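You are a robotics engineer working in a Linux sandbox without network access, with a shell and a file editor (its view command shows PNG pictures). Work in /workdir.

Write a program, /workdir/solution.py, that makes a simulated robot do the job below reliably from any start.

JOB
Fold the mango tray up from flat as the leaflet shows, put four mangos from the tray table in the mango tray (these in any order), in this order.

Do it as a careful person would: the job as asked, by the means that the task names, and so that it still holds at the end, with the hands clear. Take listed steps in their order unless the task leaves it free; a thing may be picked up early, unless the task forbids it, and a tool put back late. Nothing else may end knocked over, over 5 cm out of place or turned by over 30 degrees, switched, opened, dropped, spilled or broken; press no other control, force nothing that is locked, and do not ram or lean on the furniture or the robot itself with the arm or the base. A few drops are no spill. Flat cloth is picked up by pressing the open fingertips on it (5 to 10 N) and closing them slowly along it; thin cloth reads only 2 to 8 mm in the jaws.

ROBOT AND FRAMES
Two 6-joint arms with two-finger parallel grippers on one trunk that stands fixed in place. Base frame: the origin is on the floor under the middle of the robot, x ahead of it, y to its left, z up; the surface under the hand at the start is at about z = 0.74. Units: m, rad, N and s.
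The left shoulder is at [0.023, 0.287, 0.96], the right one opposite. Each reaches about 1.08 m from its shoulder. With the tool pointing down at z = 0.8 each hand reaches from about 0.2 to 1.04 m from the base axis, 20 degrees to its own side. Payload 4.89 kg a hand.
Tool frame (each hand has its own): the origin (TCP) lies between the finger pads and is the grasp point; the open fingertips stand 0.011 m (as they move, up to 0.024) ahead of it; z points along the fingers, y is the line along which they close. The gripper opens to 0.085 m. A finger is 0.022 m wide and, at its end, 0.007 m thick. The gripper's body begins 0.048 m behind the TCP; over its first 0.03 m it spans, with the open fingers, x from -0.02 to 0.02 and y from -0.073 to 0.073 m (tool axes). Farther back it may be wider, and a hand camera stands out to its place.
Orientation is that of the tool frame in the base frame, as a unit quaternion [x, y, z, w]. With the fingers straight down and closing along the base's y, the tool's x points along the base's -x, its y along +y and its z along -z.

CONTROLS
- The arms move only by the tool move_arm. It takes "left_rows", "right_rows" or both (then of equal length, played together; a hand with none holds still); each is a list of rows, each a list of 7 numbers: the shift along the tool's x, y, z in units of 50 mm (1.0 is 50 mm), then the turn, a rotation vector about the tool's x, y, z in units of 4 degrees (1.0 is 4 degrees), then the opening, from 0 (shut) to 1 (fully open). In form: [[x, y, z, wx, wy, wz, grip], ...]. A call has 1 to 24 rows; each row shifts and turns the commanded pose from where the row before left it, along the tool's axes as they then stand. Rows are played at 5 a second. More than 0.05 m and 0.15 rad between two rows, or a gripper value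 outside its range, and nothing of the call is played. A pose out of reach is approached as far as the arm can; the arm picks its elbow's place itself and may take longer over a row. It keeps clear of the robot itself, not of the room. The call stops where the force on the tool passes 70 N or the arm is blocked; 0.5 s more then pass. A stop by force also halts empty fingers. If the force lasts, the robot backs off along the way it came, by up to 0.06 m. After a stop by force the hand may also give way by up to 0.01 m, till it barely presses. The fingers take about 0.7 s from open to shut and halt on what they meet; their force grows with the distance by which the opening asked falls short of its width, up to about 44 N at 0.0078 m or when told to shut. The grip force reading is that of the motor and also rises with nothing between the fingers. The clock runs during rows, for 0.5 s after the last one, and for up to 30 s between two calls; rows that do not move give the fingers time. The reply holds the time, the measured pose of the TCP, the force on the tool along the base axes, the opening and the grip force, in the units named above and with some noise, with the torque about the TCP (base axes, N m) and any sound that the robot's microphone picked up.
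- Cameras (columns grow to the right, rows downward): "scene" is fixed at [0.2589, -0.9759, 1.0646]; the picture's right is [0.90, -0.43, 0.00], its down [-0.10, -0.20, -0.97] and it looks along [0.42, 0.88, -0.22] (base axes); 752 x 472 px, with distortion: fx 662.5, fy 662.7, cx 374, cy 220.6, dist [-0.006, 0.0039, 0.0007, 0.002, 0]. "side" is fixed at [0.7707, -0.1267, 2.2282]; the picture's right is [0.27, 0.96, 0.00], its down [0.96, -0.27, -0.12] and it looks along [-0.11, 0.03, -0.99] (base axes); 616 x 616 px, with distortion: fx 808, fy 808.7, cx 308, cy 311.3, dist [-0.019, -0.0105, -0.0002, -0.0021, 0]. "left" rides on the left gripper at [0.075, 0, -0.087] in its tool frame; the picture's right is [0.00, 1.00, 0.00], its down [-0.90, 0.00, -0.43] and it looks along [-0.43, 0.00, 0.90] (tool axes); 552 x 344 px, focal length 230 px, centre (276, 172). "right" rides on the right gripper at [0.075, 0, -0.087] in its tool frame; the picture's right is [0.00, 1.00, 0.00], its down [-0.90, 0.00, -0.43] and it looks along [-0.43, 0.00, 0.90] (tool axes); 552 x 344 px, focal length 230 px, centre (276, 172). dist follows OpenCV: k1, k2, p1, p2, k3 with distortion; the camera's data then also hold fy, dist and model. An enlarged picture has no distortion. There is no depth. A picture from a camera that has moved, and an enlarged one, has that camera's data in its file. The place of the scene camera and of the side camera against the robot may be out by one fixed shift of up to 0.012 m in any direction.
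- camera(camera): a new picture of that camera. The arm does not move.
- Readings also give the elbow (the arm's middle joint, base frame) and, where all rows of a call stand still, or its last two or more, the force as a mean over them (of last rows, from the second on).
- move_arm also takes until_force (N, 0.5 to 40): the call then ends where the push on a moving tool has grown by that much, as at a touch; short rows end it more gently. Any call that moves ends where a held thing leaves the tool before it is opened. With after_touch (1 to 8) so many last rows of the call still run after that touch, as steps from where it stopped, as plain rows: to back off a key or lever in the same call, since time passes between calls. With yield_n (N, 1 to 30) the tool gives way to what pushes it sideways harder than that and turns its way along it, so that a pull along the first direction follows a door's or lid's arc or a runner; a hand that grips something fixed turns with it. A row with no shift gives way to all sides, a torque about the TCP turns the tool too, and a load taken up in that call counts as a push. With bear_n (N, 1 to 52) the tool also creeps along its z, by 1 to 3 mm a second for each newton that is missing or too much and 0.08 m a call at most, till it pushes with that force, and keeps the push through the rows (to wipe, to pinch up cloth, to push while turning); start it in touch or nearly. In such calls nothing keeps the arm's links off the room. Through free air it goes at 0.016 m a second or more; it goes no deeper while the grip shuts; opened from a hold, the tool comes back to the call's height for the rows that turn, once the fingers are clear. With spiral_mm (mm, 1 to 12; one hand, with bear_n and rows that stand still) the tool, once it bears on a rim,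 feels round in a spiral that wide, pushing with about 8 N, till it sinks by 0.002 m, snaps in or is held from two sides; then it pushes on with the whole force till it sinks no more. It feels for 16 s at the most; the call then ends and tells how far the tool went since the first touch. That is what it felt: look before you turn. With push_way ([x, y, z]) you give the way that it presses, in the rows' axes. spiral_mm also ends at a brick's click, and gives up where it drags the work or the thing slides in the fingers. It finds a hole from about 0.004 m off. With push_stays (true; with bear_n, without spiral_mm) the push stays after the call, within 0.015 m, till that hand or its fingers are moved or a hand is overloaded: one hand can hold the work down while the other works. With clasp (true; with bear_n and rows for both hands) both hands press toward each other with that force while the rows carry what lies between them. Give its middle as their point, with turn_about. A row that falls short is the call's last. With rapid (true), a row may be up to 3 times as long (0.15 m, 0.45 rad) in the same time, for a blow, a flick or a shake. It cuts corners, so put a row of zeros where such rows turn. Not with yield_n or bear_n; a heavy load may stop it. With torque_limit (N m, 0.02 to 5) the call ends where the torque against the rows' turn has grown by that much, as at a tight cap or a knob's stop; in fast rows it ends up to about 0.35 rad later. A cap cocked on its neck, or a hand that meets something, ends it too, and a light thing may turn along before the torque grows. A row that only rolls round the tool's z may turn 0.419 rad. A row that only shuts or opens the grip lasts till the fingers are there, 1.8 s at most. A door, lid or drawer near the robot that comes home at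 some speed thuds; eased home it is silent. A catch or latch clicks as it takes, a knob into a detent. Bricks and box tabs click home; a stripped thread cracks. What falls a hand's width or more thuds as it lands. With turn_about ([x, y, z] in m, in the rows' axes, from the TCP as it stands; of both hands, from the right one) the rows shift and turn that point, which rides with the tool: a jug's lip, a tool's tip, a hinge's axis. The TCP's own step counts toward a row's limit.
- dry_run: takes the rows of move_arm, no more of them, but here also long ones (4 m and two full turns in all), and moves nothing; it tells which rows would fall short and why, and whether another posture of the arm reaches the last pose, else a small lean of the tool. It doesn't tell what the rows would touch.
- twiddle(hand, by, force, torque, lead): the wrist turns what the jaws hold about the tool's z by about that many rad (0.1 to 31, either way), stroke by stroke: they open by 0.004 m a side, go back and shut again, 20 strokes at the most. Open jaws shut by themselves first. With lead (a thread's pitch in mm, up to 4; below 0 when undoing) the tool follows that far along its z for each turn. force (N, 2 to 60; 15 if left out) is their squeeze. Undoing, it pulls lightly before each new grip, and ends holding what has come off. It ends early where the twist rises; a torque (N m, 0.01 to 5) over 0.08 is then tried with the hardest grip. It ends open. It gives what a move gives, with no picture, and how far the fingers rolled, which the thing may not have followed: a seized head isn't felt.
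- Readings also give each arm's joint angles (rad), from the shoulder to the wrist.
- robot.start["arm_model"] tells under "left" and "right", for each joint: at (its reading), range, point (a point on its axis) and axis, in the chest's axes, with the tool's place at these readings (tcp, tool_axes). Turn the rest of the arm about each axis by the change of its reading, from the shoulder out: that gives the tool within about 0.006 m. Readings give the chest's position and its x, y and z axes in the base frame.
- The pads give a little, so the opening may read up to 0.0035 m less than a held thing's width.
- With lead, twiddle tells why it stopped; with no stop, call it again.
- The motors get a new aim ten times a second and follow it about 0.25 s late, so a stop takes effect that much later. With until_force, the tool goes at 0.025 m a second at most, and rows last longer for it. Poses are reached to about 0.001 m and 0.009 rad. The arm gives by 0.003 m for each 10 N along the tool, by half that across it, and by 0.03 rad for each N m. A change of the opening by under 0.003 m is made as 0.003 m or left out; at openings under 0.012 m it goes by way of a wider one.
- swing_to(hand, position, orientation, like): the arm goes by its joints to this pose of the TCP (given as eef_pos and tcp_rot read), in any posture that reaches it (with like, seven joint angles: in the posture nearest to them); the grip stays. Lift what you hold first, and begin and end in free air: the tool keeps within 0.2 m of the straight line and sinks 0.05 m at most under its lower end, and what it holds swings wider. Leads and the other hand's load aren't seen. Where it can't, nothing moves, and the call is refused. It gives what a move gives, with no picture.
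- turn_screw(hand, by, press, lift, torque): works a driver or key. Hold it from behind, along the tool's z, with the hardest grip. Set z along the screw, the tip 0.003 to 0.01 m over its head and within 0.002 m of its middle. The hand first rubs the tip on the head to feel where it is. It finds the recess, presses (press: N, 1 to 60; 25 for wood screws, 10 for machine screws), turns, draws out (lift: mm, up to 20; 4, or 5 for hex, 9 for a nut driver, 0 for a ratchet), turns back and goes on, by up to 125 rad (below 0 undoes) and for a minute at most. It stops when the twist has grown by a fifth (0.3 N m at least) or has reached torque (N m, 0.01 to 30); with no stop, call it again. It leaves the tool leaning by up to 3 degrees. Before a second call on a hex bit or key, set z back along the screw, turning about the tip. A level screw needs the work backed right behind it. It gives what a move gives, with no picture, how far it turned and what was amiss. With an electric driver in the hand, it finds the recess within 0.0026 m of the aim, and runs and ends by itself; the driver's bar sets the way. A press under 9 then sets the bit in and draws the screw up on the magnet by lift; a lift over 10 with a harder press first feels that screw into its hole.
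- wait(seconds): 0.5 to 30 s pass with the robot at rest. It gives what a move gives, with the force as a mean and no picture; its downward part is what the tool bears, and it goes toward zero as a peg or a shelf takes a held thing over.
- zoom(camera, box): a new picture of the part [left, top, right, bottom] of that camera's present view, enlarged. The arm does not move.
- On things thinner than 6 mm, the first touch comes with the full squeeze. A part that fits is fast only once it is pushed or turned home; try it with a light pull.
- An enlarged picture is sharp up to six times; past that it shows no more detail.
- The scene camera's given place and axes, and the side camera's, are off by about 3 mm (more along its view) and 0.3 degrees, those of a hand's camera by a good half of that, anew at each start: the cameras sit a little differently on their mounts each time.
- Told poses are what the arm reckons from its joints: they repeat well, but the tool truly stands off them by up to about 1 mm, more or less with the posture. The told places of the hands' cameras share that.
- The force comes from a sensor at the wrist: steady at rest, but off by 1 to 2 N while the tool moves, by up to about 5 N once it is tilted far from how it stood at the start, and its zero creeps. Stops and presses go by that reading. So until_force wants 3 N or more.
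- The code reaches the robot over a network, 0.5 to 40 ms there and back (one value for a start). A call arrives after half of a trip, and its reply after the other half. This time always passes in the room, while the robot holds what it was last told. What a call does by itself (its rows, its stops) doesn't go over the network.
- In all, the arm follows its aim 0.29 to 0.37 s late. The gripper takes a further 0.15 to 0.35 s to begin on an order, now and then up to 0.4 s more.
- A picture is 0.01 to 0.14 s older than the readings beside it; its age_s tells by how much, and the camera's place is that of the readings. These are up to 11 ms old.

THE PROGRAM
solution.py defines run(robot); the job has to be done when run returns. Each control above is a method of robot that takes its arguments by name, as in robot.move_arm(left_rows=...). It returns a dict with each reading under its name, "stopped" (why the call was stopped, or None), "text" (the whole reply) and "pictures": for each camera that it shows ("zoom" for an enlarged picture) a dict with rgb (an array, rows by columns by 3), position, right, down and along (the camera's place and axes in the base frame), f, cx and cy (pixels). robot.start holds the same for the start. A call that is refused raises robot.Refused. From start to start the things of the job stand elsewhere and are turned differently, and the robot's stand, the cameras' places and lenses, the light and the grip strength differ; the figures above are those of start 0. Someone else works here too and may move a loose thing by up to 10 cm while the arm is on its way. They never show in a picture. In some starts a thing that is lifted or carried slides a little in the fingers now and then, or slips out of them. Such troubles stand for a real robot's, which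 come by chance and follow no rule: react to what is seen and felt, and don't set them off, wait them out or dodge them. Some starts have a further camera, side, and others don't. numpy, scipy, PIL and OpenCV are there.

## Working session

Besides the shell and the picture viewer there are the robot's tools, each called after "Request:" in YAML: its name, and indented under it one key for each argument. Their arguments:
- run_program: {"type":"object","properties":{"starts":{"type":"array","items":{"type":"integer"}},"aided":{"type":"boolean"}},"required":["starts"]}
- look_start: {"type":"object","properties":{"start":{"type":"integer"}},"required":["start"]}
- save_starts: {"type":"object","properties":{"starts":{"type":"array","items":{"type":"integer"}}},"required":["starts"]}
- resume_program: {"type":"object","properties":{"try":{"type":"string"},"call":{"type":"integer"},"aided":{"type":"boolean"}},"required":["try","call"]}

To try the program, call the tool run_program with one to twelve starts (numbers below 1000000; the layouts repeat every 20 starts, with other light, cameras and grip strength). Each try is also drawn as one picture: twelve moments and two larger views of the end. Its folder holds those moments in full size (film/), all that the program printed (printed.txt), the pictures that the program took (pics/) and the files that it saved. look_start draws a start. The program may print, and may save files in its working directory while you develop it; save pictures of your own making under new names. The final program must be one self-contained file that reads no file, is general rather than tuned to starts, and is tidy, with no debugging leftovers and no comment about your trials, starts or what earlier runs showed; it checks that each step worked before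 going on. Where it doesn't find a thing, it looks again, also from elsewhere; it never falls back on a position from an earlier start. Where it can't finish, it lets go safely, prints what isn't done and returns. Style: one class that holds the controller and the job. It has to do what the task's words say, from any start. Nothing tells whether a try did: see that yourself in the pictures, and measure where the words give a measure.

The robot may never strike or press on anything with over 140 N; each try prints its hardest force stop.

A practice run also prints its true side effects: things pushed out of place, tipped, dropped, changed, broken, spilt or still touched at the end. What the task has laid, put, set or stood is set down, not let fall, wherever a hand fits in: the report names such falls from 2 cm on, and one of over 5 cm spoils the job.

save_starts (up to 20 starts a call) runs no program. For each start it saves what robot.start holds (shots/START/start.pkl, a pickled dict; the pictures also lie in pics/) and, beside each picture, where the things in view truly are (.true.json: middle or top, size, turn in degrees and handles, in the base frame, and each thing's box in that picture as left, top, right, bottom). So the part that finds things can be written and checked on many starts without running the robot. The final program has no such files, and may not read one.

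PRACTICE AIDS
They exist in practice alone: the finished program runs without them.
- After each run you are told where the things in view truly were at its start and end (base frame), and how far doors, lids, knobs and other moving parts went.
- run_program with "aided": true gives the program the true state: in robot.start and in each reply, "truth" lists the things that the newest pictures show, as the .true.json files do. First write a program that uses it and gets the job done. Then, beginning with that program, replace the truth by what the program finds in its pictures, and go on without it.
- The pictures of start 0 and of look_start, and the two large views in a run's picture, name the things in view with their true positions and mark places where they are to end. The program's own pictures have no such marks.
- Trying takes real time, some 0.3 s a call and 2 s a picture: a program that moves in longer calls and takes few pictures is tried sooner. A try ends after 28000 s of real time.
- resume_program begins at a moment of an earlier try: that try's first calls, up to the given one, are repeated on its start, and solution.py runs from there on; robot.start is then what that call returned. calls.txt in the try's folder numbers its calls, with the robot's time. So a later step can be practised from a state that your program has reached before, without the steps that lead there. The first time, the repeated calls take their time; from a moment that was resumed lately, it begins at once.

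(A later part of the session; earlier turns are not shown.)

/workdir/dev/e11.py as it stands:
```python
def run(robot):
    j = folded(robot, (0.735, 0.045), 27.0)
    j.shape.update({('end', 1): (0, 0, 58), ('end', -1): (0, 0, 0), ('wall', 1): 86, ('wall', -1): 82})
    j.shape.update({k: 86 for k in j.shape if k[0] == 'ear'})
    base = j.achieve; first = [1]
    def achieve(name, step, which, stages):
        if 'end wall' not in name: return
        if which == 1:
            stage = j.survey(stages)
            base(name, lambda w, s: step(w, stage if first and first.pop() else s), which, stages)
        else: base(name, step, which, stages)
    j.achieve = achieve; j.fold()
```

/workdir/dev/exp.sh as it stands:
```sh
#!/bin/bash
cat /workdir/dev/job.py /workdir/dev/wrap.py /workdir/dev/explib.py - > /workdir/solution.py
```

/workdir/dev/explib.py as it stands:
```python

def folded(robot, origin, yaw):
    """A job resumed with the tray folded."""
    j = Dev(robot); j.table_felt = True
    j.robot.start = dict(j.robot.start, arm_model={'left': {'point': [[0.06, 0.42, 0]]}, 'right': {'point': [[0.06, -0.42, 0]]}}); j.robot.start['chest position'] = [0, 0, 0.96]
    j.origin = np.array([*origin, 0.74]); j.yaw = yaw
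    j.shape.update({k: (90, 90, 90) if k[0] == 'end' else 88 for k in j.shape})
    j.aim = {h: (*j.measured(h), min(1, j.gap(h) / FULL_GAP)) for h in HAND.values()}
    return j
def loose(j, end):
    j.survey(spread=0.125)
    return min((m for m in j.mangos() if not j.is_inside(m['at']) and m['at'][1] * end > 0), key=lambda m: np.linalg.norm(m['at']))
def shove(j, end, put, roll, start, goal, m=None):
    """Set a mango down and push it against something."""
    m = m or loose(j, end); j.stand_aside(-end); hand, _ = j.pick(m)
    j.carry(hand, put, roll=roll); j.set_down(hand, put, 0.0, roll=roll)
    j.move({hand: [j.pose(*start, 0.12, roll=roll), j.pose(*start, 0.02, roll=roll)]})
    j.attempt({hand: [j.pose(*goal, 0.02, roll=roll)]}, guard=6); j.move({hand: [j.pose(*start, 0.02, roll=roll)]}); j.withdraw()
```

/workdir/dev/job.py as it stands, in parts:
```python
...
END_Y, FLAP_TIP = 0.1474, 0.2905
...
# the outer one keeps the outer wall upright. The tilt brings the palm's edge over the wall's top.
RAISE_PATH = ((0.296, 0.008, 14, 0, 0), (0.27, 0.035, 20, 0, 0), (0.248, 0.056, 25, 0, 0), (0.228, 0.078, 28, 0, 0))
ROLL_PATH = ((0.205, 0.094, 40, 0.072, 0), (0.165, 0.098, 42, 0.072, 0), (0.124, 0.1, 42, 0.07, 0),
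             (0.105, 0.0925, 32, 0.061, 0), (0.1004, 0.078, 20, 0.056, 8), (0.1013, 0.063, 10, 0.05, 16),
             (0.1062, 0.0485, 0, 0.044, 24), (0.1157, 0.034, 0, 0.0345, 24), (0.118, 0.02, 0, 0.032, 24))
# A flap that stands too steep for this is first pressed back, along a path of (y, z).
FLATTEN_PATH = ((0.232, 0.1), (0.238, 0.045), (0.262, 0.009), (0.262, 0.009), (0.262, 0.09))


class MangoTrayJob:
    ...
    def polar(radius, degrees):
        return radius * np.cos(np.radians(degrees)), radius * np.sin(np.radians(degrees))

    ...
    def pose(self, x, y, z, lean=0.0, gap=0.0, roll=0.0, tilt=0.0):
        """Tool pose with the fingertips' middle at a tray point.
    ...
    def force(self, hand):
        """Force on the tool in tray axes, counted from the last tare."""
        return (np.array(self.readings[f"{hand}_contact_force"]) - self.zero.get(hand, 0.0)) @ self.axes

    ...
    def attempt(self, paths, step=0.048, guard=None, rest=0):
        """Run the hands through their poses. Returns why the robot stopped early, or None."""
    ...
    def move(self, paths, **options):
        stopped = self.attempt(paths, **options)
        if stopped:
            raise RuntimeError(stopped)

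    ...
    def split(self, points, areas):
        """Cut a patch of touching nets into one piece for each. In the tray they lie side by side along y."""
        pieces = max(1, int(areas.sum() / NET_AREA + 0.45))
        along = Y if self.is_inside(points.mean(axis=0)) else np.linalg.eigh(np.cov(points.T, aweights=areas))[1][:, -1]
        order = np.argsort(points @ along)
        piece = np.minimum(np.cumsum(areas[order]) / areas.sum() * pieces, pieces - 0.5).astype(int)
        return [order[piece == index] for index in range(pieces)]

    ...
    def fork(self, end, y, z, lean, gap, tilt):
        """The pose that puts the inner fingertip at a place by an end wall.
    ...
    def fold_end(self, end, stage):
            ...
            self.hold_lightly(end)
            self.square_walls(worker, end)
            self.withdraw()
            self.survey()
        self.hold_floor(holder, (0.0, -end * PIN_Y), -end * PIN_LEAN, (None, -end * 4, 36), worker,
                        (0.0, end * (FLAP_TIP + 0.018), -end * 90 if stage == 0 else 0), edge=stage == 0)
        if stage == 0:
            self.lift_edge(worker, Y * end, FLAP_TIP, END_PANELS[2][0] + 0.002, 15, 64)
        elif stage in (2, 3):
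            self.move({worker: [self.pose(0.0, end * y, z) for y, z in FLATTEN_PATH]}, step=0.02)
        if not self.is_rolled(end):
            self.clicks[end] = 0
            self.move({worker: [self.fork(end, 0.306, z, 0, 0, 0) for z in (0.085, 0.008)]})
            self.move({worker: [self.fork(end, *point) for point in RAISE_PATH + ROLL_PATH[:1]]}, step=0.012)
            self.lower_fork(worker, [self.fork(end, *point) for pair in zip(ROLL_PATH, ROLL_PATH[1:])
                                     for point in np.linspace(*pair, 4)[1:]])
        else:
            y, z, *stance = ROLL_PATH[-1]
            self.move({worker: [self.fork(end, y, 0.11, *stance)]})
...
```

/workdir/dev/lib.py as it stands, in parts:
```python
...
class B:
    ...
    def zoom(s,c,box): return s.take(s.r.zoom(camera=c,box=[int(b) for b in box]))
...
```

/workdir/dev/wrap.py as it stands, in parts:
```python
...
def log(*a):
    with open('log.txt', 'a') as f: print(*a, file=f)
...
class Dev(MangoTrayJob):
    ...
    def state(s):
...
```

```bash
cd /workdir; sed -n 188,192p runs/054_start25/calls.txt; cat > dev/e12.py <<'E'
def run(robot):
    j = folded(robot, (0.735, 0.0465), 26.9); w = 'left'
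    j.robot.camera(camera='scene'); t = [x for x in j.robot.truth if x['name'] == 'mango tray'][0]
    j.origin = np.array([*t['centre'][:2], 0.74]); j.yaw = t['yaw'] % 180 - 90
    path = RAISE_PATH + ROLL_PATH[:1]
    for k, p in enumerate([p for a, b in zip(path, path[1:]) for p in np.linspace(a, b, 4)[1:]]):
        if j.attempt({w: [j.fork(1, *p)]}): break
        j.robot.camera(camera='scene'); log('     ', [x for x in j.state().split() if x[0] == 'l'])
E
dev/exp.sh < dev/e12.py
```

```text
188 322.8 s move_arm
189 326.6 s move_arm
190 327.9 s move_arm
191 331.4 s move_arm
192 337.6 s move_arm
```

Request:
resume_program:
  try: "054_start25"
  call: 190
  aided: true

```text
start 25: the program ran to its end; ended at 342 s after 25 calls; force stops 0; side effects: shop tray is still touched; picture: runs/055_start25/film.png
truly, at the start (base frame, m): mango tray middle [0.706, 0.069, 0.741], turned -64.0 degrees; mango middle [0.78, -0.311, 0.765], turned 25.0 degrees; mango tray inside top [0.709, 0.071, 0.743], turned -64.0 degrees; mango middle [0.573, -0.32, 0.765], turned -14.0 degrees; mango middle [0.559, 0.42, 0.765], turned -28.0 degrees; mango middle [0.772, 0.482, 0.765], turned -15.0 degrees; mango tray right front ear middle [0.685, -0.14, 0.741], turned to 0.0 degrees (shut 90.0, open 0.0); mango tray left inner wall middle [0.594, 0.302, 0.741], turned to 0.0 degrees (shut 90.0, open 0.0); mango tray left wall top middle [0.61, 0.268, 0.741], turned to 0.0 degrees (shut 90.0, open 0.0); mango tray left outer wall middle [0.626, 0.234, 0.741], turned to 0.0 degrees (shut 90.0, open 0.0); mango tray front wall middle [0.606, 0.021, 0.741], turned to 0.0 degrees (shut 90.0, open 0.0); mango tray right outer wall middle [0.785, -0.095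, 0.741], turned to 0.0 degrees (shut 90.0, open 0.0); mango tray left front ear middle [0.529, 0.184, 0.741], turned to 0.0 degrees (shut 90.0, open 0.0); mango tray right wall top middle [0.802, -0.129, 0.741], turned to 0.0 degrees (shut 90.0, open 0.0); mango tray right inner wall middle [0.818, -0.163, 0.741], turned to 0.0 degrees (shut 90.0, open 0.0); mango tray left back ear middle [0.726, 0.279, 0.741], turned to 0.0 degrees (shut 90.0, open 0.0)
truly, at the end (base frame, m): mango tray middle [0.734, 0.047, 0.741], turned -63.0 degrees; mango middle [0.78, -0.311, 0.765], turned 25.0 degrees; mango tray inside top [0.737, 0.049, 0.743], turned -63.0 degrees; mango middle [0.573, -0.32, 0.765], turned -14.0 degrees; mango middle [0.559, 0.42, 0.765], turned -28.0 degrees; mango middle [0.772, 0.482, 0.765], turned -15.0 degrees; mango tray left inner wall middle [0.621, 0.271, 0.763], turned to 40.2 degrees (shut 90.0, open 0.0); mango tray left wall top middle [0.634, 0.244, 0.742], turned to -0.8 degrees (shut 90.0, open 0.0); mango tray back wall middle [0.805, 0.084, 0.776], turned to 83.8 degrees (shut 90.0, open 0.0); mango tray front wall middle [0.661, 0.01, 0.776], turned to 81.4 degrees (shut 90.0, open 0.0); mango tray left outer wall middle [0.651, 0.211, 0.742], turned to 0.1 degrees (shut 90.0, open 0.0); mango tray left front ear middle [0.624, 0.159, 0.78], turned to 83.0 degrees (shut 90.0, open 0.0); mango tray right back ear middle [0.841, -0.064, 0.778], turned to 85.4 degrees (shut 90.0, open 0.0); mango tray right front ear middle [0.759, -0.106, 0.78], turned to 84.0 degrees (shut 90.0, open 0.0); mango tray left back ear middle [0.707, 0.2, 0.778], turned to 84.2 degrees (shut 90.0, open 0.0); mango tray right outer wall middle [0.817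, -0.116, 0.742], turned to 0.0 degrees (shut 90.0, open 0.0)
truly, parts that move: mango tray right front ear turns from 90 (shut) to 0 (open) degrees: 0 at the start, 0 to 84 on the way, 84 at the end; mango tray left inner wall turns from 90 (shut) to 0 (open) degrees: 0 at the start, 0 to 76.4 on the way, 40.2 at the end; mango tray left wall top turns from 90 (shut) to 0 (open) degrees: 0 at the start, -1.6 to 3.7 on the way, -0.8 at the end; mango tray left outer wall turns from 90 (shut) to 0 (open) degrees: 0 at the start, 0 to 7.1 on the way, 0.1 at the end; mango tray front wall turns from 90 (shut) to 0 (open) degrees: 0 at the start, 0 to 81.4 on the way, 81.4 at the end; mango tray right outer wall turns from 90 (shut) to 0 (open) degrees: 0 at the start, 0 to 0 on the way, 0 at the end; mango tray left front ear turns from 90 (shut) to 0 (open) degrees: 0 at the start, 0 to 83.1 on the way, 83 at the end; mango tray right wall top turns from 90 (shut) to 0 (open) degrees: 0 at the start, 0 to 0 on the way, -0 at the end
```

```bash
cd /workdir; cut -c1-110 runs/055_start25/log.txt; ls runs/055_start25/pics | tail -20
```

```text
  #2 t329 move_ n2 L[  0 287  17] F[ 0  1 -1] g0.0/20 r[  2 -34   3] F[-12  -3  34] g0.0/15 
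      ['lbe=84', 'lfe=83', 'liw=38', 'low=0', 'lwt=-2']
  #4 t330 move_ n1 L[ -1 279  26] F[0 1 0] g0.0/20 r[  2 -34   3] F[-11  -3  33] g0.0/15 
      ['lbe=84', 'lfe=83', 'liw=45', 'low=1', 'lwt=-0']
  #6 t331 move_ n1 L[ -1 270  35] F[ 0  1 -1] g0.0/20 r[  2 -34   4] F[-12  -3  34] g0.0/14 
      ['lbe=84', 'lfe=83', 'liw=52', 'low=2', 'lwt=0']
  #8 t332 move_ n1 L[ -1 262  42] F[ 0  1 -1] g0.0/20 r[  2 -34   4] F[-12  -3  34] g0.0/15 
      ['lbe=84', 'lfe=83', 'liw=57', 'low=3', 'lwt=1']
  #10 t334 move_ n1 L[  0 256  48] F[0 1 0] g0.0/20 r[  3 -34   4] F[-11  -3  33] g0.0/15 
      ['lbe=84', 'lfe=83', 'liw=62', 'low=4', 'lwt=2']
  #12 t335 move_ n1 L[  0 248  56] F[ 0  1 -1] g0.0/19 r[  3 -34   4] F[-11  -3  34] g0.0/14 
      ['lbe=84', 'lfe=83', 'liw=67', 'low=6', 'lwt=3']
  #14 t336 move_ n1 L[  0 242  63] F[ 0  2 -1] g0.0/20 r[  3 -34   4] F[-11  -3  33] g0.0/15 
      ['lbe=84', 'lfe=83', 'liw=72', 'low=7', 'lwt=3']
  #16 t337 move_ n1 L[  0 235  70] F[-1  2 -1] g0.0/20 r[  3 -34   4] F[-11  -3  33] g0.0/15 
      ['lbe=84', 'lfe=83', 'liw=76', 'low=6', 'lwt=4']
  #18 t338 move_ n1 L[  0 228  77] F[0 2 0] g0.0/19 r[  3 -34   4] F[-11  -3  33] g0.0/15 
      ['lbe=84', 'lfe=83', 'liw=53', 'low=0', 'lwt=1']
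  #20 t339 move_ n1 L[-20 231  76] F[0 2 0] g24.0/0 r[  3 -34   4] F[-11  -2  34] g0.0/15 
      ['lbe=84', 'lfe=83', 'liw=53', 'low=0', 'lwt=1']
  #22 t341 move_ n1 L[-20 233  74] F[0 1 0] g48.0/0 r[  3 -34   4] F[-10  -3  34] g0.0/15 
      ['lbe=84', 'lfe=83', 'liw=52', 'low=0', 'lwt=1']
  #24 t342 move_ n1 L[-20 233  70] F[-1  2  1] g72.0/0 r[  3 -34   4] F[-10  -2  34] g0.0/14 
      ['lbe=84', 'lfe=83', 'liw=40', 'low=0', 'lwt=-1']
236_scene.json
236_scene.png
238_scene.json
238_scene.png
240_scene.json
240_scene.png
242_scene.json
242_scene.png
244_scene.json
244_scene.png
246_scene.json
246_scene.png
248_scene.json
248_scene.png
250_scene.json
250_scene.png
252_scene.json
252_scene.png
254_scene.json
254_scene.png
```

```bash
cd /workdir; python3 - <<'E'
s=open('dev/job.py').read()
def rep(a,b):
    global s
    assert s.count(a)==1,(a,s.count(a)); s=s.replace(a,b)
rep("""        elif stage in (2, 3):
            self.move({worker: [self.pose(0.0, end * y, z) for y, z in FLATTEN_PATH]}, step=0.02)
""","")
rep("""# A flap that stands too steep for this is first pressed back, along a path of (y, z).
FLATTEN_PATH = ((0.232, 0.1), (0.238, 0.045), (0.262, 0.009), (0.262, 0.009), (0.262, 0.09))
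""","")
rep("""RAISE_PATH = ((0.296, 0.008, 14, 0, 0), (0.27, 0.035, 20, 0, 0), (0.248, 0.056, 25, 0, 0), (0.228, 0.078, 28, 0, 0))
ROLL_PATH = ((0.205, 0.094, 40, 0.072, 0), (0.165, 0.098, 42, 0.072, 0),""","""RAISE_PATH = ((0.296, 0.008, 14, 0, 0), (0.277, 0.026, 22, 0, 0), (0.246, 0.026, 36, 0, 0), (0.229, 0.05, 38, 0, 0),
              (0.212, 0.07, 38, 0, 0))
ROLL_PATH = ((0.194, 0.083, 40, 0.072, 0), (0.163, 0.095, 42, 0.072, 0),""")
open('dev/job.py','w').write(s)
E
dev/exp.sh < dev/e11.py
cat > dev/ends.sh <<'E'
#!/bin/bash
grep -v "  fit" $1/log.txt | cut -c1-${2:-150} | awk '/^(fold_end|SURVEY|!!)/{print; next} /^lower_fork/{print prev; getline; print} /^lock_end/{n=0; lock=1} lock && /g9\.[0-9]\/|g1[0-9]\.[0-9]\/[12][0-9]/ && /n3/{n++} /click/{print "   cycles", n, $0; lock=0} {prev=$0}'
E
chmod +x dev/ends.sh
```

```text
(no output)
```

Request:
resume_program:
  try: "049_start25"
  call: 177
  aided: true

```text
start 25: the program crashed; ended at 502 s after 108 calls; force stops 0; side effects: none; picture: runs/056_start25/film.png
truly, at the start (base frame, m): mango tray middle [0.706, 0.069, 0.741], turned -64.0 degrees; mango middle [0.78, -0.311, 0.765], turned 25.0 degrees; mango tray inside top [0.709, 0.071, 0.743], turned -64.0 degrees; mango middle [0.573, -0.32, 0.765], turned -14.0 degrees; mango middle [0.559, 0.42, 0.765], turned -28.0 degrees; mango middle [0.772, 0.482, 0.765], turned -15.0 degrees; mango tray right front ear middle [0.685, -0.14, 0.741], turned to 0.0 degrees (shut 90.0, open 0.0); mango tray left inner wall middle [0.594, 0.302, 0.741], turned to 0.0 degrees (shut 90.0, open 0.0); mango tray left wall top middle [0.61, 0.268, 0.741], turned to 0.0 degrees (shut 90.0, open 0.0); mango tray left outer wall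 middle [0.626, 0.234, 0.741], turned to 0.0 degrees (shut 90.0, open 0.0); mango tray front wall middle [0.606, 0.021, 0.741], turned to 0.0 degrees (shut 90.0, open 0.0); mango tray right outer wall middle [0.785, -0.095, 0.741], turned to 0.0 degrees (shut 90.0, open 0.0); mango tray left front ear middle [0.529, 0.184, 0.741], turned to 0.0 degrees (shut 90.0, open 0.0); mango tray right wall top middle [0.802, -0.129, 0.741], turned to 0.0 degrees (shut 90.0, open 0.0); mango tray right inner wall middle [0.818, -0.163, 0.741], turned to 0.0 degrees (shut 90.0, open 0.0); mango tray left back ear middle [0.726, 0.279, 0.741], turned to 0.0 degrees (shut 90.0, open 0.0)
truly, at the end (base frame, m): mango tray middle [0.779, 0.006, 0.741], turned -58.0 degrees; mango middle [0.78, -0.311, 0.765], turned 25.0 degrees; mango tray inside top [0.783, 0.008, 0.743], turned -58.0 degrees; mango middle [0.573, -0.32, 0.765], turned -14.0 degrees; mango middle [0.559, 0.42, 0.765], turned -28.0 degrees; mango middle [0.772, 0.482, 0.765], turned -15.0 degrees; mango tray left back ear middle [0.735, 0.164, 0.778], turned to 69.0 degrees (shut 90.0, open 0.0); mango tray right front ear middle [0.819, -0.146, 0.78], turned to 82.7 degrees (shut 90.0, open 0.0); mango tray left inner wall middle [0.652, 0.206, 0.773], turned to 67.0 degrees (shut 90.0, open 0.0); mango tray left front ear middle [0.659, 0.106, 0.78], turned to 83.1 degrees (shut 90.0, open 0.0); mango tray front wall middle [0.71, -0.039, 0.776], turned to 79.7 degrees (shut 90.0, open 0.0); mango tray left outer wall middle [0.681, 0.16, 0.742], turned to 0.2 degrees (shut 90.0, open 0.0); mango tray left wall top middle [0.661, 0.192, 0.742], turned to 0.5 degrees (shut 90.0, open 0.0); mango tray right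 back ear middle [0.898, -0.095, 0.778], turned to 84.1 degrees (shut 90.0, open 0.0); mango tray back wall middle [0.847, 0.049, 0.776], turned to 83.5 degrees (shut 90.0, open 0.0); mango tray right outer wall middle [0.878, -0.149, 0.742], turned to 0.1 degrees (shut 90.0, open 0.0)
truly, parts that move: mango tray right front ear turns from 90 (shut) to 0 (open) degrees: 0 at the start, 0 to 84 on the way, 82.7 at the end; mango tray left inner wall turns from 90 (shut) to 0 (open) degrees: 0 at the start, 0 to 67.4 on the way, 67 at the end; mango tray left wall top turns from 90 (shut) to 0 (open) degrees: 0 at the start, -0.1 to 1.4 on the way, 0.5 at the end; mango tray left outer wall turns from 90 (shut) to 0 (open) degrees: 0 at the start, 0 to 2.1 on the way, 0.2 at the end; mango tray front wall turns from 90 (shut) to 0 (open) degrees: 0 at the start, 0 to 81.4 on the way, 79.7 at the end; mango tray right outer wall turns from 90 (shut) to 0 (open) degrees: 0 at the start, 0 to 0.1 on the way, 0.1 at the end; mango tray left front ear turns from 90 (shut) to 0 (open) degrees: 0 at the start, 0 to 91.5 on the way, 83.1 at the end; mango tray right wall top turns from 90 (shut) to 0 (open) degrees: 0 at the start, 0 to 0 on the way, -0 at the end
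Folding the left end wall: the end wall is not between the jaws.
Folding the left end wall: the end wall is not between the jaws.
Folding the left end wall: the end wall is not between the jaws.
Folding the left end wall: the end wall is not between the jaws.
Folding the left end wall: the end wall is not between the jaws.
Traceback (most recent call last):
  File "solution.py", line 1082, in run
    j.achieve = achieve; j.fold()
                         ~~~~~~^^
  File "solution.py", line 960, in fold
    self.achieve(f"{HAND[end]} end wall", self.fold_end, end,
    ~~~~~~~~~~~~^^^^^^^^^^^^^^^^^^^^^^^^^^^^^^^^^^^^^^^^^^^^^
  File "solution.py", line 1080, in achieve
    base(name, lambda w, s: step(w, stage if first and first.pop() else s), which, stages)
    ~~~~^^^^^^^^^^^^^^^^^^^^^^^^^^^^^^^^^^^^^^^^^^^^^^^^^^^^^^^^^^^^^^^^^^^^^^^^^^^^^^^^^^
  File "solution.py", line 948, in achieve
    raise RuntimeError(f"the {name} could not be folded")
RuntimeError: the left end wall could not be folded
```

```bash
cd /workdir; dev/ends.sh runs/056_start25
```

```text
SURVEY #3 t310 stage 2 walls 88,82 o[735.  48.]/26.9 bw=84 fw=81 lbe=84 lfe=83 liw=60 low=0 lwt=-0 m[ 12 412  25]@-55 m[-122 -340   25]@-2 m[-311 -255
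fold_end #3 t310 1 2
  #13 t328 move_ n16 L[-21 221  61] F[0 2 0] g72.0/0 r[  1 -36   3] F[-11  -3  36] g0.0/15 
  #14 t334 move_ n24 L[-21 134  22] F[-1  0  4] g31.6/0 r[  1 -36   3] F[-10  -2  35] g0.0/15 
!! lock_end: the end wall is not between the jaws
SURVEY #24 t348 stage 2 walls 88,82 o[745.  38.]/27.4 fw=81 lbe=82 lfe=83 liw=62 low=2 lwt=0 m[ 11 424  25]@-55 m[-129 -326   25]@-2 m[-317 -239   25]
fold_end #24 t348 1 2
  #34 t366 move_ n16 L[-21 221  60] F[-1  2  1] g72.4/0 r[  1 -35   3] F[-9 -5 36] g0.0/15 
  #35 t372 move_ n24 L[-21 134  21] F[-2  0  5] g32.0/1 r[  1 -35   3] F[-7 -4 35] g0.0/14 
!! lock_end: the end wall is not between the jaws
SURVEY #45 t386 stage 2 walls 88,80 o[758.  27.]/28.6 bw=84 fw=80 lbe=77 lfe=83 liw=64 low=2 lwt=0 m[ 13 440  25]@-57 m[-142 -308   25]@-4 m[-328 -217
fold_end #45 t386 1 2
  #55 t404 move_ n16 L[-21 222  61] F[ 0  2 -1] g72.8/0 r[  0 -35   4] F[-9 -5 35] g0.0/15 
  #56 t410 move_ n24 L[-21 134  21] F[1 0 0] g31.6/0 r[  1 -35   4] F[-9 -4 35] g0.0/15 
!! lock_end: the end wall is not between the jaws
SURVEY #66 t424 stage 2 walls 86,80 o[767.  20.]/30.1 bw=84 fw=80 lbe=70 lfe=83 liw=65 low=1 lwt=0 m[ 21 450  25]@-58 m[-155 -293   25]@-5 m[-338 -197
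fold_end #66 t424 1 2
  #76 t442 move_ n16 L[-21 222  61] F[-1  2  0] g72.8/0 r[  1 -35   4] F[-11  -3  36] g0.0/14 
  #77 t448 move_ n24 L[-20 134  21] F[1 0 1] g32.0/0 r[  1 -35   4] F[-10  -3  36] g0.0/15 
!! lock_end: the end wall is not between the jaws
SURVEY #87 t463 stage 2 walls 86,80 o[775.  12.]/31.5 bw=84 fw=80 lbe=68 lfe=83 liw=66 low=1 lwt=0 m[ 29 460  25]@-60 m[-165 -278   25]@-7 m[-346 -178
fold_end #87 t463 1 2
  #97 t481 move_ n16 L[-21 222  61] F[0 1 0] g72.4/0 r[  0 -36   3] F[-11  -2  34] g0.0/14 
  #98 t487 move_ n24 L[-21 134  21] F[ 1 -1  1] g32.0/0 r[  1 -36   4] F[-11  -2  34] g0.0/14 
!! lock_end: the end wall is not between the jaws
SURVEY #108 t502 stage 2 walls 86,80 o[782.   4.]/32.5 bw=84 fw=80 lbe=69 lfe=83 liw=67 low=0 lwt=0 m[ 35 471  25]@-61 m[-171 -264   25]@-8 m[-351 -16
```

```bash
cd /workdir; sed -i 's/np.linspace(a, b, 4)\[1:\]/np.linspace(a, b, 3)[1:]/' dev/e12.py; cat >> dev/e12.py <<'E'
        if k in (3, 5, 7): j.robot.zoom(camera='scene', box=[170, 230, 400, 375]); j.robot.camera(camera='right')
E
dev/exp.sh < dev/e12.py; sed -n 187,191p runs/056_start25/calls.txt; grep -n "#1[0-3] " runs/056_start25/log.txt | cut -c1-120
```

```text
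187 321.5 s move_arm
188 322.4 s move_arm
189 323.7 s move_arm
190 327.6 s move_arm
191 333.7 s move_arm
32:  #10 t322 move_ n1 l[  0 308  95] F[0 0 0] g0.0/20 R[  1 -36   3] F[-11  -3  33] g0.0/15 
33:  #11 t322 move_ n1 l[  0 307  95] F[0 0 0] g0.0/19 R[  1 -36   3] F[-12  -3  35] g0.0/15 
34:  #12 t324 move_ n3 L[  0 306   9] F[0 0 0] g0.0/20 r[  1 -36   3] F[-12  -3  36] g0.0/14 
35:  #13 t328 move_ n16 L[-21 221  61] F[0 2 0] g72.0/0 r[  1 -36   3] F[-11  -3  36] g0.0/15 
36:lower_fork #13 t328 left
```

Request:
resume_program:
  try: "056_start25"
  call: 189
  aided: true

```text
start 25: the program ran to its end; ended at 335 s after 27 calls; force stops 0; side effects: shop tray is still touched; picture: runs/057_start25/film.png
truly, at the start (base frame, m): mango tray middle [0.706, 0.069, 0.741], turned -64.0 degrees; mango middle [0.78, -0.311, 0.765], turned 25.0 degrees; mango tray inside top [0.709, 0.071, 0.743], turned -64.0 degrees; mango middle [0.573, -0.32, 0.765], turned -14.0 degrees; mango middle [0.559, 0.42, 0.765], turned -28.0 degrees; mango middle [0.772, 0.482, 0.765], turned -15.0 degrees; mango tray right front ear middle [0.685, -0.14, 0.741], turned to 0.0 degrees (shut 90.0, open 0.0); mango tray left inner wall middle [0.594, 0.302, 0.741], turned to 0.0 degrees (shut 90.0, open 0.0); mango tray left wall top middle [0.61, 0.268, 0.741], turned to 0.0 degrees (shut 90.0, open 0.0); mango tray left outer wall middle [0.626, 0.234, 0.741], turned to 0.0 degrees (shut 90.0, open 0.0); mango tray front wall middle [0.606, 0.021, 0.741], turned to 0.0 degrees (shut 90.0, open 0.0); mango tray right outer wall middle [0.785, -0.095, 0.741], turned to 0.0 degrees (shut 90.0, open 0.0); mango tray left front ear middle [0.529,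 0.184, 0.741], turned to 0.0 degrees (shut 90.0, open 0.0); mango tray right wall top middle [0.802, -0.129, 0.741], turned to 0.0 degrees (shut 90.0, open 0.0); mango tray right inner wall middle [0.818, -0.163, 0.741], turned to 0.0 degrees (shut 90.0, open 0.0); mango tray left back ear middle [0.726, 0.279, 0.741], turned to 0.0 degrees (shut 90.0, open 0.0)
truly, at the end (base frame, m): mango tray middle [0.734, 0.047, 0.741], turned -63.0 degrees; mango middle [0.78, -0.311, 0.765], turned 25.0 degrees; mango tray inside top [0.738, 0.049, 0.743], turned -63.0 degrees; mango middle [0.573, -0.32, 0.765], turned -14.0 degrees; mango middle [0.559, 0.42, 0.765], turned -28.0 degrees; mango middle [0.772, 0.482, 0.765], turned -15.0 degrees; mango tray left inner wall middle [0.626, 0.262, 0.772], turned to 60.0 degrees (shut 90.0, open 0.0); mango tray left wall top middle [0.634, 0.244, 0.742], turned to 1.4 degrees (shut 90.0, open 0.0); mango tray left outer wall middle [0.651, 0.21, 0.741], turned to 0.0 degrees (shut 90.0, open 0.0); mango tray back wall middle [0.806, 0.083, 0.776], turned to 83.8 degrees (shut 90.0, open 0.0); mango tray left front ear middle [0.625, 0.159, 0.78], turned to 83.0 degrees (shut 90.0, open 0.0); mango tray front wall middle [0.661, 0.01, 0.776], turned to 81.4 degrees (shut 90.0, open 0.0); mango tray left back ear middle [0.708, 0.2, 0.778], turned to 84.2 degrees (shut 90.0, open 0.0); mango tray right back ear middle [0.841, -0.064, 0.778], turned to 85.4 degrees (shut 90.0, open 0.0); mango tray right front ear middle [0.759, -0.107, 0.78], turned to 84.0 degrees (shut 90.0, open 0.0); mango tray right outer wall middle [0.817, -0.116, 0.742], turned to 0.1 degrees (shut 90.0, open 0.0)
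truly, parts that move: mango tray right front ear turns from 90 (shut) to 0 (open) degrees: 0 at the start, 0 to 84 on the way, 84 at the end; mango tray left inner wall turns from 90 (shut) to 0 (open) degrees: 0 at the start, 0 to 91.6 on the way, 60 at the end; mango tray left wall top turns from 90 (shut) to 0 (open) degrees: 0 at the start, -0.1 to 5 on the way, 1.4 at the end; mango tray left outer wall turns from 90 (shut) to 0 (open) degrees: 0 at the start, 0 to 8.8 on the way, 0 at the end; mango tray front wall turns from 90 (shut) to 0 (open) degrees: 0 at the start, 0 to 81.4 on the way, 81.4 at the end; mango tray right outer wall turns from 90 (shut) to 0 (open) degrees: 0 at the start, 0 to 0.1 on the way, 0.1 at the end; mango tray left front ear turns from 90 (shut) to 0 (open) degrees: 0 at the start, 0 to 83.1 on the way, 83 at the end; mango tray right wall top turns from 90 (shut) to 0 (open) degrees: 0 at the start, 0 to 0 on the way, -0 at the end
```

```bash
cd /workdir; cut -c1-110 runs/057_start25/log.txt; ls runs/057_start25/pics | grep png | tail -18
```

```text
  #2 t325 move_ n3 L[  0 287  17] F[-1  1  0] g0.0/20 r[  2 -35   3] F[-14  -2  35] g0.0/15 
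      ['lbe=84', 'lfe=83', 'liw=60', 'low=0', 'lwt=-0']
  #4 t326 move_ n1 L[  0 277  26] F[ 0  1 -1] g0.0/20 r[  2 -35   3] F[-13  -1  34] g0.0/14 
      ['lbe=84', 'lfe=83', 'liw=60', 'low=0', 'lwt=-0']
  #6 t327 move_ n1 L[  0 261  26] F[0 2 0] g0.0/20 r[  2 -35   3] F[-13  -2  35] g0.0/14 
      ['lbe=84', 'lfe=83', 'liw=60', 'low=0', 'lwt=-0']
  #8 t328 move_ n1 L[  0 246  26] F[0 2 0] g0.0/19 r[  2 -35   3] F[-13  -2  35] g0.0/16 
      ['lbe=84', 'lfe=83', 'liw=63', 'low=2', 'lwt=1']
  #12 t329 move_ n1 L[  1 237  38] F[-1  3 -1] g0.0/20 r[  2 -35   3] F[-13  -2  35] g0.0/15 
      ['lbe=84', 'lfe=83', 'liw=70', 'low=7', 'lwt=2']
  #14 t330 move_ n1 L[  0 230  49] F[ 0  3 -1] g0.0/19 r[  2 -35   3] F[-13  -2  35] g0.0/15 
      ['lbe=84', 'lfe=83', 'liw=78', 'low=8', 'lwt=3']
  #18 t331 move_ n1 L[ -1 221  60] F[ 0  3 -1] g0.0/20 r[  2 -35   3] F[-12  -2  34] g0.0/15 
      ['lbe=84', 'lfe=83', 'liw=86', 'low=9', 'lwt=4']
  #20 t332 move_ n1 L[  0 212  70] F[-1  3  0] g0.0/19 r[  2 -35   3] F[-12  -1  34] g0.0/15 
      ['lbe=84', 'lfe=83', 'liw=92', 'low=9', 'lwt=5']
  #24 t334 move_ n1 L[-20 217  66] F[0 2 0] g36.0/0 r[  2 -35   3] F[-12  -1  35] g0.0/15 
      ['lbe=84', 'lfe=83', 'liw=81', 'low=1', 'lwt=2']
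  #26 t335 move_ n1 L[-20 222  60] F[-1  2  0] g72.0/0 r[  3 -35   3] F[-12  -1  35] g0.0/15 
      ['lbe=84', 'lfe=83', 'liw=60', 'low=0', 'lwt=1']
229_scene.png
231_scene.png
233_scene.png
235_scene.png
237_scene.png
238_zoom.png
239_right.png
241_scene.png
243_scene.png
244_zoom.png
245_right.png
247_scene.png
249_scene.png
250_zoom.png
251_right.png
253_scene.png
255_scene.png
```

```bash
cd /workdir; cat > dev/e13.py <<'E'
OLD = ((0.296, 0.008, 14, 0, 0), (0.27, 0.035, 20, 0, 0), (0.248, 0.056, 25, 0, 0), (0.228, 0.078, 28, 0, 0), (0.205, 0.094, 40, 0.072, 0), (0.165, 0.098, 42, 0.072, 0))
def run(robot):
    j = folded(robot, (0.710, 0.073), 25.9); w = 'left'
    j.robot.camera(camera='scene'); t = [x for x in j.robot.truth if x['name'] == 'mango tray'][0]
    j.origin = np.array([*t['centre'][:2], 0.74]); j.yaw = t['yaw'] % 180 - 90
    for p in (OLD if USE_OLD else RAISE_PATH + ROLL_PATH[:2]) + ROLL_PATH[2:]:
        if j.attempt({w: [j.fork(1, *p)]}, step=0.012): break
        j.robot.camera(camera='scene'); a = {x.split('=')[0]: float(x.split('=')[1]) for x in j.state().split() if x[0] == 'l'}
        try:
            h = np.array([END_Y, 0]) + j.polar(0.0696, a['low']) + j.polar(0.0065, a['low'] + a['lwt'])
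            r = round(1000 * (np.array(p[:2]) - h) @ j.polar(1, a['low'] + a['lwt'] + a['liw']))
        except KeyError: r = None
        print(p[:2], [int(a.get(k, -99)) for k in ('low', 'lwt', 'liw')], 'r', r, np.round(j.force(w)[1:]))
E
(echo "USE_OLD = True"; cat dev/e13.py) | dev/exp.sh
```

```text
(no output)
```

Request:
resume_program:
  try: "049_start25"
  call: 103
  aided: true

```text
start 25: the program ran to its end; ended at 205 s after 27 calls; force stops 0; side effects: shop tray is still touched; shop tray left inner is still touched; shop tray left side is still touched; picture: runs/058_start25/film.png
truly, at the start (base frame, m): mango tray middle [0.706, 0.069, 0.741], turned -64.0 degrees; mango middle [0.78, -0.311, 0.765], turned 25.0 degrees; mango tray inside top [0.709, 0.071, 0.743], turned -64.0 degrees; mango middle [0.573, -0.32, 0.765], turned -14.0 degrees; mango middle [0.559, 0.42, 0.765], turned -28.0 degrees; mango middle [0.772, 0.482, 0.765], turned -15.0 degrees; mango tray right front ear middle [0.685, -0.14, 0.741], turned to 0.0 degrees (shut 90.0, open 0.0); mango tray left inner wall middle [0.594, 0.302, 0.741], turned to 0.0 degrees (shut 90.0, open 0.0); mango tray left wall top middle [0.61, 0.268, 0.741], turned to 0.0 degrees (shut 90.0, open 0.0); mango tray left outer wall middle [0.626, 0.234, 0.741], turned to 0.0 degrees (shut 90.0, open 0.0); mango tray front wall middle [0.606, 0.021, 0.741], turned to 0.0 degrees (shut 90.0, open 0.0); mango tray right outer wall middle [0.785, -0.095, 0.741], turned to 0.0 degrees (shut 90.0, open 0.0); mango tray left front ear middle [0.529, 0.184, 0.741], turned to 0.0 degrees (shut 90.0, open 0.0); mango tray right wall top middle [0.802, -0.129, 0.741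], turned to 0.0 degrees (shut 90.0, open 0.0); mango tray right inner wall middle [0.818, -0.163, 0.741], turned to 0.0 degrees (shut 90.0, open 0.0); mango tray left back ear middle [0.726, 0.279, 0.741], turned to 0.0 degrees (shut 90.0, open 0.0)
truly, at the end (base frame, m): mango tray middle [0.71, 0.07, 0.741], turned -64.0 degrees; mango middle [0.78, -0.311, 0.765], turned 25.0 degrees; mango tray inside top [0.713, 0.072, 0.743], turned -64.0 degrees; mango middle [0.573, -0.32, 0.765], turned -14.0 degrees; mango middle [0.559, 0.42, 0.765], turned -28.0 degrees; mango middle [0.772, 0.482, 0.765], turned -15.0 degrees; mango tray left inner wall middle [0.652, 0.187, 0.785], turned to 124.4 degrees (shut 90.0, open 0.0); mango tray left outer wall middle [0.645, 0.203, 0.776], turned to 90.3 degrees (shut 90.0, open 0.0); mango tray left wall top middle [0.646, 0.201, 0.814], turned to 30.9 degrees (shut 90.0, open 0.0); mango tray left front ear middle [0.605, 0.18, 0.779], turned to 90.0 degrees (shut 90.0, open 0.0); mango tray left back ear middle [0.687, 0.22, 0.779], turned to 90.0 degrees (shut 90.0, open 0.0); mango tray back wall middle [0.782, 0.105, 0.776], turned to 83.1 degrees (shut 90.0, open 0.0); mango tray front wall middle [0.637, 0.034, 0.776], turned to 82.5 degrees (shut 90.0, open 0.0); mango tray right back ear middle [0.816, -0.042, 0.779], turned to 86.3 degrees (shut 90.0, open 0.0); mango tray right front ear middle [0.733, -0.083, 0.779], turned to 84.9 degrees (shut 90.0, open 0.0); mango tray right outer wall middle [0.79, -0.094, 0.742], turned to 0.1 degrees (shut 90.0, open 0.0)
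truly, parts that move: mango tray right front ear turns from 90 (shut) to 0 (open) degrees: 0 at the start, 0 to 85 on the way, 84.9 at the end; mango tray left inner wall turns from 90 (shut) to 0 (open) degrees: 0 at the start, 0 to 124.4 on the way, 124.4 at the end; mango tray left wall top turns from 90 (shut) to 0 (open) degrees: 0 at the start, -0.5 to 30.9 on the way, 30.9 at the end; mango tray left outer wall turns from 90 (shut) to 0 (open) degrees: 0 at the start, 0 to 91.5 on the way, 90.3 at the end; mango tray front wall turns from 90 (shut) to 0 (open) degrees: 0 at the start, 0 to 82.5 on the way, 82.5 at the end; mango tray right outer wall turns from 90 (shut) to 0 (open) degrees: 0 at the start, 0 to 0.1 on the way, 0.1 at the end; mango tray left front ear turns from 90 (shut) to 0 (open) degrees: 0 at the start, 0 to 98.6 on the way, 90 at the end; mango tray right wall top turns from 90 (shut) to 0 (open) degrees: 0 at the start, 0 to 0 on the way, 0 at the end
(0.296, 0.008) [0, 0, 21] r 71 [ 1. -1.]
(0.27, 0.035) [5, 8, 39] r 51 [3. 0.]
(0.248, 0.056) [14, 11, 45] r 44 [ 3. -1.]
(0.228, 0.078) [30, 10, 43] r 41 [ 3. -1.]
(0.205, 0.094) [46, 8, 38] r 38 [3. 0.]
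(0.165, 0.098) [62, 12, 49] r 35 [4. 2.]
(0.124, 0.1) [90, 8, 40] r 33 [3. 1.]
(0.105, 0.0925) [92, 14, 52] r 42 [4. 1.]
(0.1004, 0.078) [92, 14, 74] r 43 [2. 2.]
(0.1013, 0.063) [91, 11, 98] r 45 [1. 3.]
(0.1062, 0.0485) [90, 10, 119] r 48 [-0.  3.]
(0.1157, 0.034) [90, 25, 121] r 51 [-0.  8.]
(0.118, 0.02) [90, 31, 124] r 61 [0. 7.]
```

```bash
cd /workdir; (echo "USE_OLD = False"; cat dev/e13.py) | dev/exp.sh
```

```text
(no output)
```

Request:
resume_program:
  try: "049_start25"
  call: 103
  aided: true

```text
start 25: the program ran to its end; ended at 205 s after 29 calls; force stops 0; side effects: shop tray is still touched; shop tray left inner is still touched; shop tray left side is still touched; picture: runs/059_start25/film.png
truly, at the start (base frame, m): mango tray middle [0.706, 0.069, 0.741], turned -64.0 degrees; mango middle [0.78, -0.311, 0.765], turned 25.0 degrees; mango tray inside top [0.709, 0.071, 0.743], turned -64.0 degrees; mango middle [0.573, -0.32, 0.765], turned -14.0 degrees; mango middle [0.559, 0.42, 0.765], turned -28.0 degrees; mango middle [0.772, 0.482, 0.765], turned -15.0 degrees; mango tray right front ear middle [0.685, -0.14, 0.741], turned to 0.0 degrees (shut 90.0, open 0.0); mango tray left inner wall middle [0.594, 0.302, 0.741], turned to 0.0 degrees (shut 90.0, open 0.0); mango tray left wall top middle [0.61, 0.268, 0.741], turned to 0.0 degrees (shut 90.0, open 0.0); mango tray left outer wall middle [0.626, 0.234, 0.741], turned to 0.0 degrees (shut 90.0, open 0.0); mango tray front wall middle [0.606, 0.021, 0.741], turned to 0.0 degrees (shut 90.0, open 0.0); mango tray right outer wall middle [0.785, -0.095, 0.741], turned to 0.0 degrees (shut 90.0, open 0.0); mango tray left front ear middle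 [0.529, 0.184, 0.741], turned to 0.0 degrees (shut 90.0, open 0.0); mango tray right wall top middle [0.802, -0.129, 0.741], turned to 0.0 degrees (shut 90.0, open 0.0); mango tray right inner wall middle [0.818, -0.163, 0.741], turned to 0.0 degrees (shut 90.0, open 0.0); mango tray left back ear middle [0.726, 0.279, 0.741], turned to 0.0 degrees (shut 90.0, open 0.0)
truly, at the end (base frame, m): mango tray middle [0.71, 0.07, 0.741], turned -64.0 degrees; mango middle [0.78, -0.311, 0.765], turned 25.0 degrees; mango tray inside top [0.713, 0.072, 0.743], turned -64.0 degrees; mango middle [0.573, -0.32, 0.765], turned -14.0 degrees; mango middle [0.559, 0.42, 0.765], turned -28.0 degrees; mango middle [0.772, 0.482, 0.765], turned -15.0 degrees; mango tray left inner wall middle [0.652, 0.187, 0.785], turned to 123.3 degrees (shut 90.0, open 0.0); mango tray left outer wall middle [0.645, 0.203, 0.776], turned to 90.3 degrees (shut 90.0, open 0.0); mango tray left wall top middle [0.646, 0.201, 0.813], turned to 32.6 degrees (shut 90.0, open 0.0); mango tray left front ear middle [0.605, 0.18, 0.779], turned to 90.0 degrees (shut 90.0, open 0.0); mango tray left back ear middle [0.687, 0.22, 0.779], turned to 90.0 degrees (shut 90.0, open 0.0); mango tray back wall middle [0.782, 0.106, 0.776], turned to 83.0 degrees (shut 90.0, open 0.0); mango tray front wall middle [0.637, 0.034, 0.776], turned to 82.5 degrees (shut 90.0, open 0.0); mango tray right back ear middle [0.816, -0.042, 0.779], turned to 86.3 degrees (shut 90.0, open 0.0); mango tray right front ear middle [0.733, -0.083, 0.779], turned to 84.9 degrees (shut 90.0, open 0.0); mango tray right outer wall middle [0.79, -0.094, 0.742], turned to 0.1 degrees (shut 90.0, open 0.0)
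truly, parts that move: mango tray right front ear turns from 90 (shut) to 0 (open) degrees: 0 at the start, 0 to 85 on the way, 84.9 at the end; mango tray left inner wall turns from 90 (shut) to 0 (open) degrees: 0 at the start, 0 to 123.3 on the way, 123.3 at the end; mango tray left wall top turns from 90 (shut) to 0 (open) degrees: 0 at the start, -0.5 to 32.6 on the way, 32.6 at the end; mango tray left outer wall turns from 90 (shut) to 0 (open) degrees: 0 at the start, 0 to 91.8 on the way, 90.3 at the end; mango tray front wall turns from 90 (shut) to 0 (open) degrees: 0 at the start, 0 to 82.5 on the way, 82.5 at the end; mango tray right outer wall turns from 90 (shut) to 0 (open) degrees: 0 at the start, 0 to 0.1 on the way, 0.1 at the end; mango tray left front ear turns from 90 (shut) to 0 (open) degrees: 0 at the start, 0 to 100.4 on the way, 90 at the end; mango tray right wall top turns from 90 (shut) to 0 (open) degrees: 0 at the start, 0 to 0 on the way, 0 at the end
(0.296, 0.008) [0, 0, 21] r 71 [ 1. -1.]
(0.277, 0.026) [3, 6, 34] r 54 [ 3. -0.]
(0.246, 0.026) [6, 10, 46] r 26 [6. 1.]
(0.229, 0.05) [22, 11, 46] r 22 [5. 0.]
(0.212, 0.07) [40, 10, 41] r 20 [4. 1.]
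(0.194, 0.083) [56, 6, 32] r 19 [3. 1.]
(0.163, 0.095) [76, 5, 31] r 20 [3. 0.]
(0.124, 0.1) [90, 9, 37] r 33 [4. 1.]
(0.105, 0.0925) [92, 14, 50] r 42 [4. 2.]
(0.1004, 0.078) [92, 15, 73] r 43 [2. 2.]
(0.1013, 0.063) [91, 12, 98] r 45 [1. 2.]
(0.1062, 0.0485) [90, 11, 117] r 48 [-0.  2.]
(0.1157, 0.034) [90, 25, 120] r 51 [-1.  9.]
(0.118, 0.02) [90, 33, 123] r 61 [0. 6.]
```

```bash
cd /workdir; cp dev/job.py dev/job_v6.py; diff dev/job_v5.py dev/job.py; awk 'length>120{print FILENAME": "FNR": "length}' dev/job.py; python3 -m pyflakes dev/job.py 2>&1 | head; python3 - <<'E'
import ast,re
src=open('/workdir/dev/job.py').read(); t=ast.parse(src)
names=[n.name for n in ast.walk(t) if isinstance(n,ast.FunctionDef)]+[x.id for n in t.body if isinstance(n,ast.Assign) for tg in n.targets for x in ast.walk(tg) if isinstance(x,ast.Name)]
print('unused:',[n for n in names if len(re.findall(r'\b'+n+r'\b',src))<2])
print([w for w in ('open(','truth','pickle','start 0','debug','TODO') if w in src])
E
cp dev/job.py solution.py
```

```text
37a38
> PIN_Y, PIN_LEAN = 0.035, 26.0
46,47c47,49
< RAISE_PATH = ((0.288, 0.011, 5, 0, 0), (0.27, 0.035, 15, 0, 0), (0.248, 0.056, 25, 0, 0), (0.228, 0.078, 28, 0, 0))
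< ROLL_PATH = ((0.205, 0.094, 40, 0.072, 0), (0.165, 0.098, 42, 0.072, 0), (0.124, 0.1, 42, 0.07, 0),
---
> RAISE_PATH = ((0.296, 0.008, 14, 0, 0), (0.277, 0.026, 22, 0, 0), (0.246, 0.026, 36, 0, 0), (0.229, 0.05, 38, 0, 0),
>               (0.212, 0.07, 38, 0, 0))
> ROLL_PATH = ((0.194, 0.083, 40, 0.072, 0), (0.163, 0.095, 42, 0.072, 0), (0.124, 0.1, 42, 0.07, 0),
595c597
<             boxes += [(WALL_X, FLAP_TIP + 0.005), (0.016, FLAP_TIP + 0.032)]
---
>             boxes += [(WALL_X, FLAP_TIP + 0.005), (0.016, FLAP_TIP + 0.036)]
763c765,766
<         self.hold_floor(HAND[-end], (0.0, -end * 0.045), -end * 10, (None, None, 25), HAND[end], (0.0, end * 0.2, 0))
---
>         self.hold_floor(HAND[-end], (0.0, -end * PIN_Y), -end * PIN_LEAN, (None, None, 25),
>                         HAND[end], (0.0, end * 0.2, 0))
849c852,857
<         """The pose that puts the inner fingertip at a place by an end wall."""
---
>         """The pose that puts the inner fingertip at a place by an end wall.
> 
>         The hand tilts away from the robot, or toward it where the arm is too short for that.
>         """
>         farthest = self.pose(-0.02, end * INSIDE_Y, 0.02, tilt=ROLL_PATH[-1][-1])
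>         x, tilt = (-0.02, tilt) if self.slack(HAND[end], farthest) > 0.01 else (0.0, -tilt)
851c859
<         return self.pose(-0.02 if gap else 0.0, end * (y + out), z + up, end * lean, gap, tilt=tilt)
---
>         return self.pose(x if gap else 0.0, end * (y + out), z + up, end * lean, gap, tilt=tilt)
862c870
<         self.hold_floor(holder, (0.0, -end * 0.045), -end * 10, (None, -end * 4, 36), worker,
---
>         self.hold_floor(holder, (0.0, -end * PIN_Y), -end * PIN_LEAN, (None, -end * 4, 36), worker,
868c876
<             self.move({worker: [self.fork(end, 0.303, z, 0, 0, 0) for z in (0.085, 0.008)]})
---
>             self.move({worker: [self.fork(end, 0.306, z, 0, 0, 0) for z in (0.085, 0.008)]})
880c888
<             self.attempt({holder: [self.pose(0.0, -end * 0.045, CARD, -end * 10)]}, guard=8)
---
>             self.attempt({holder: [self.pose(0.0, -end * PIN_Y, CARD, -end * PIN_LEAN)]}, guard=8)
954,955c962,963
<                           for angles in ((0, 0, 0), (0, 0, 28), (20, 0, 28), (45, 0, 28), (47, 0, 50), (47, 10, 68),
<                                          (47, 35, 68), (90, 90, 90))])
---
>                           for angles in ((0, 0, 0), (0, 0, 28), (0, 0, 58), (20, 0, 28), (45, 0, 28), (47, 0, 50),
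>                                          (47, 10, 68), (47, 35, 68), (90, 90, 90))])
dev/job.py: 131: 121
dev/job.py: 268: 121
dev/job.py: 559: 122
python3.13: No module named pyflakes
unused: ['__init__']
[]
```

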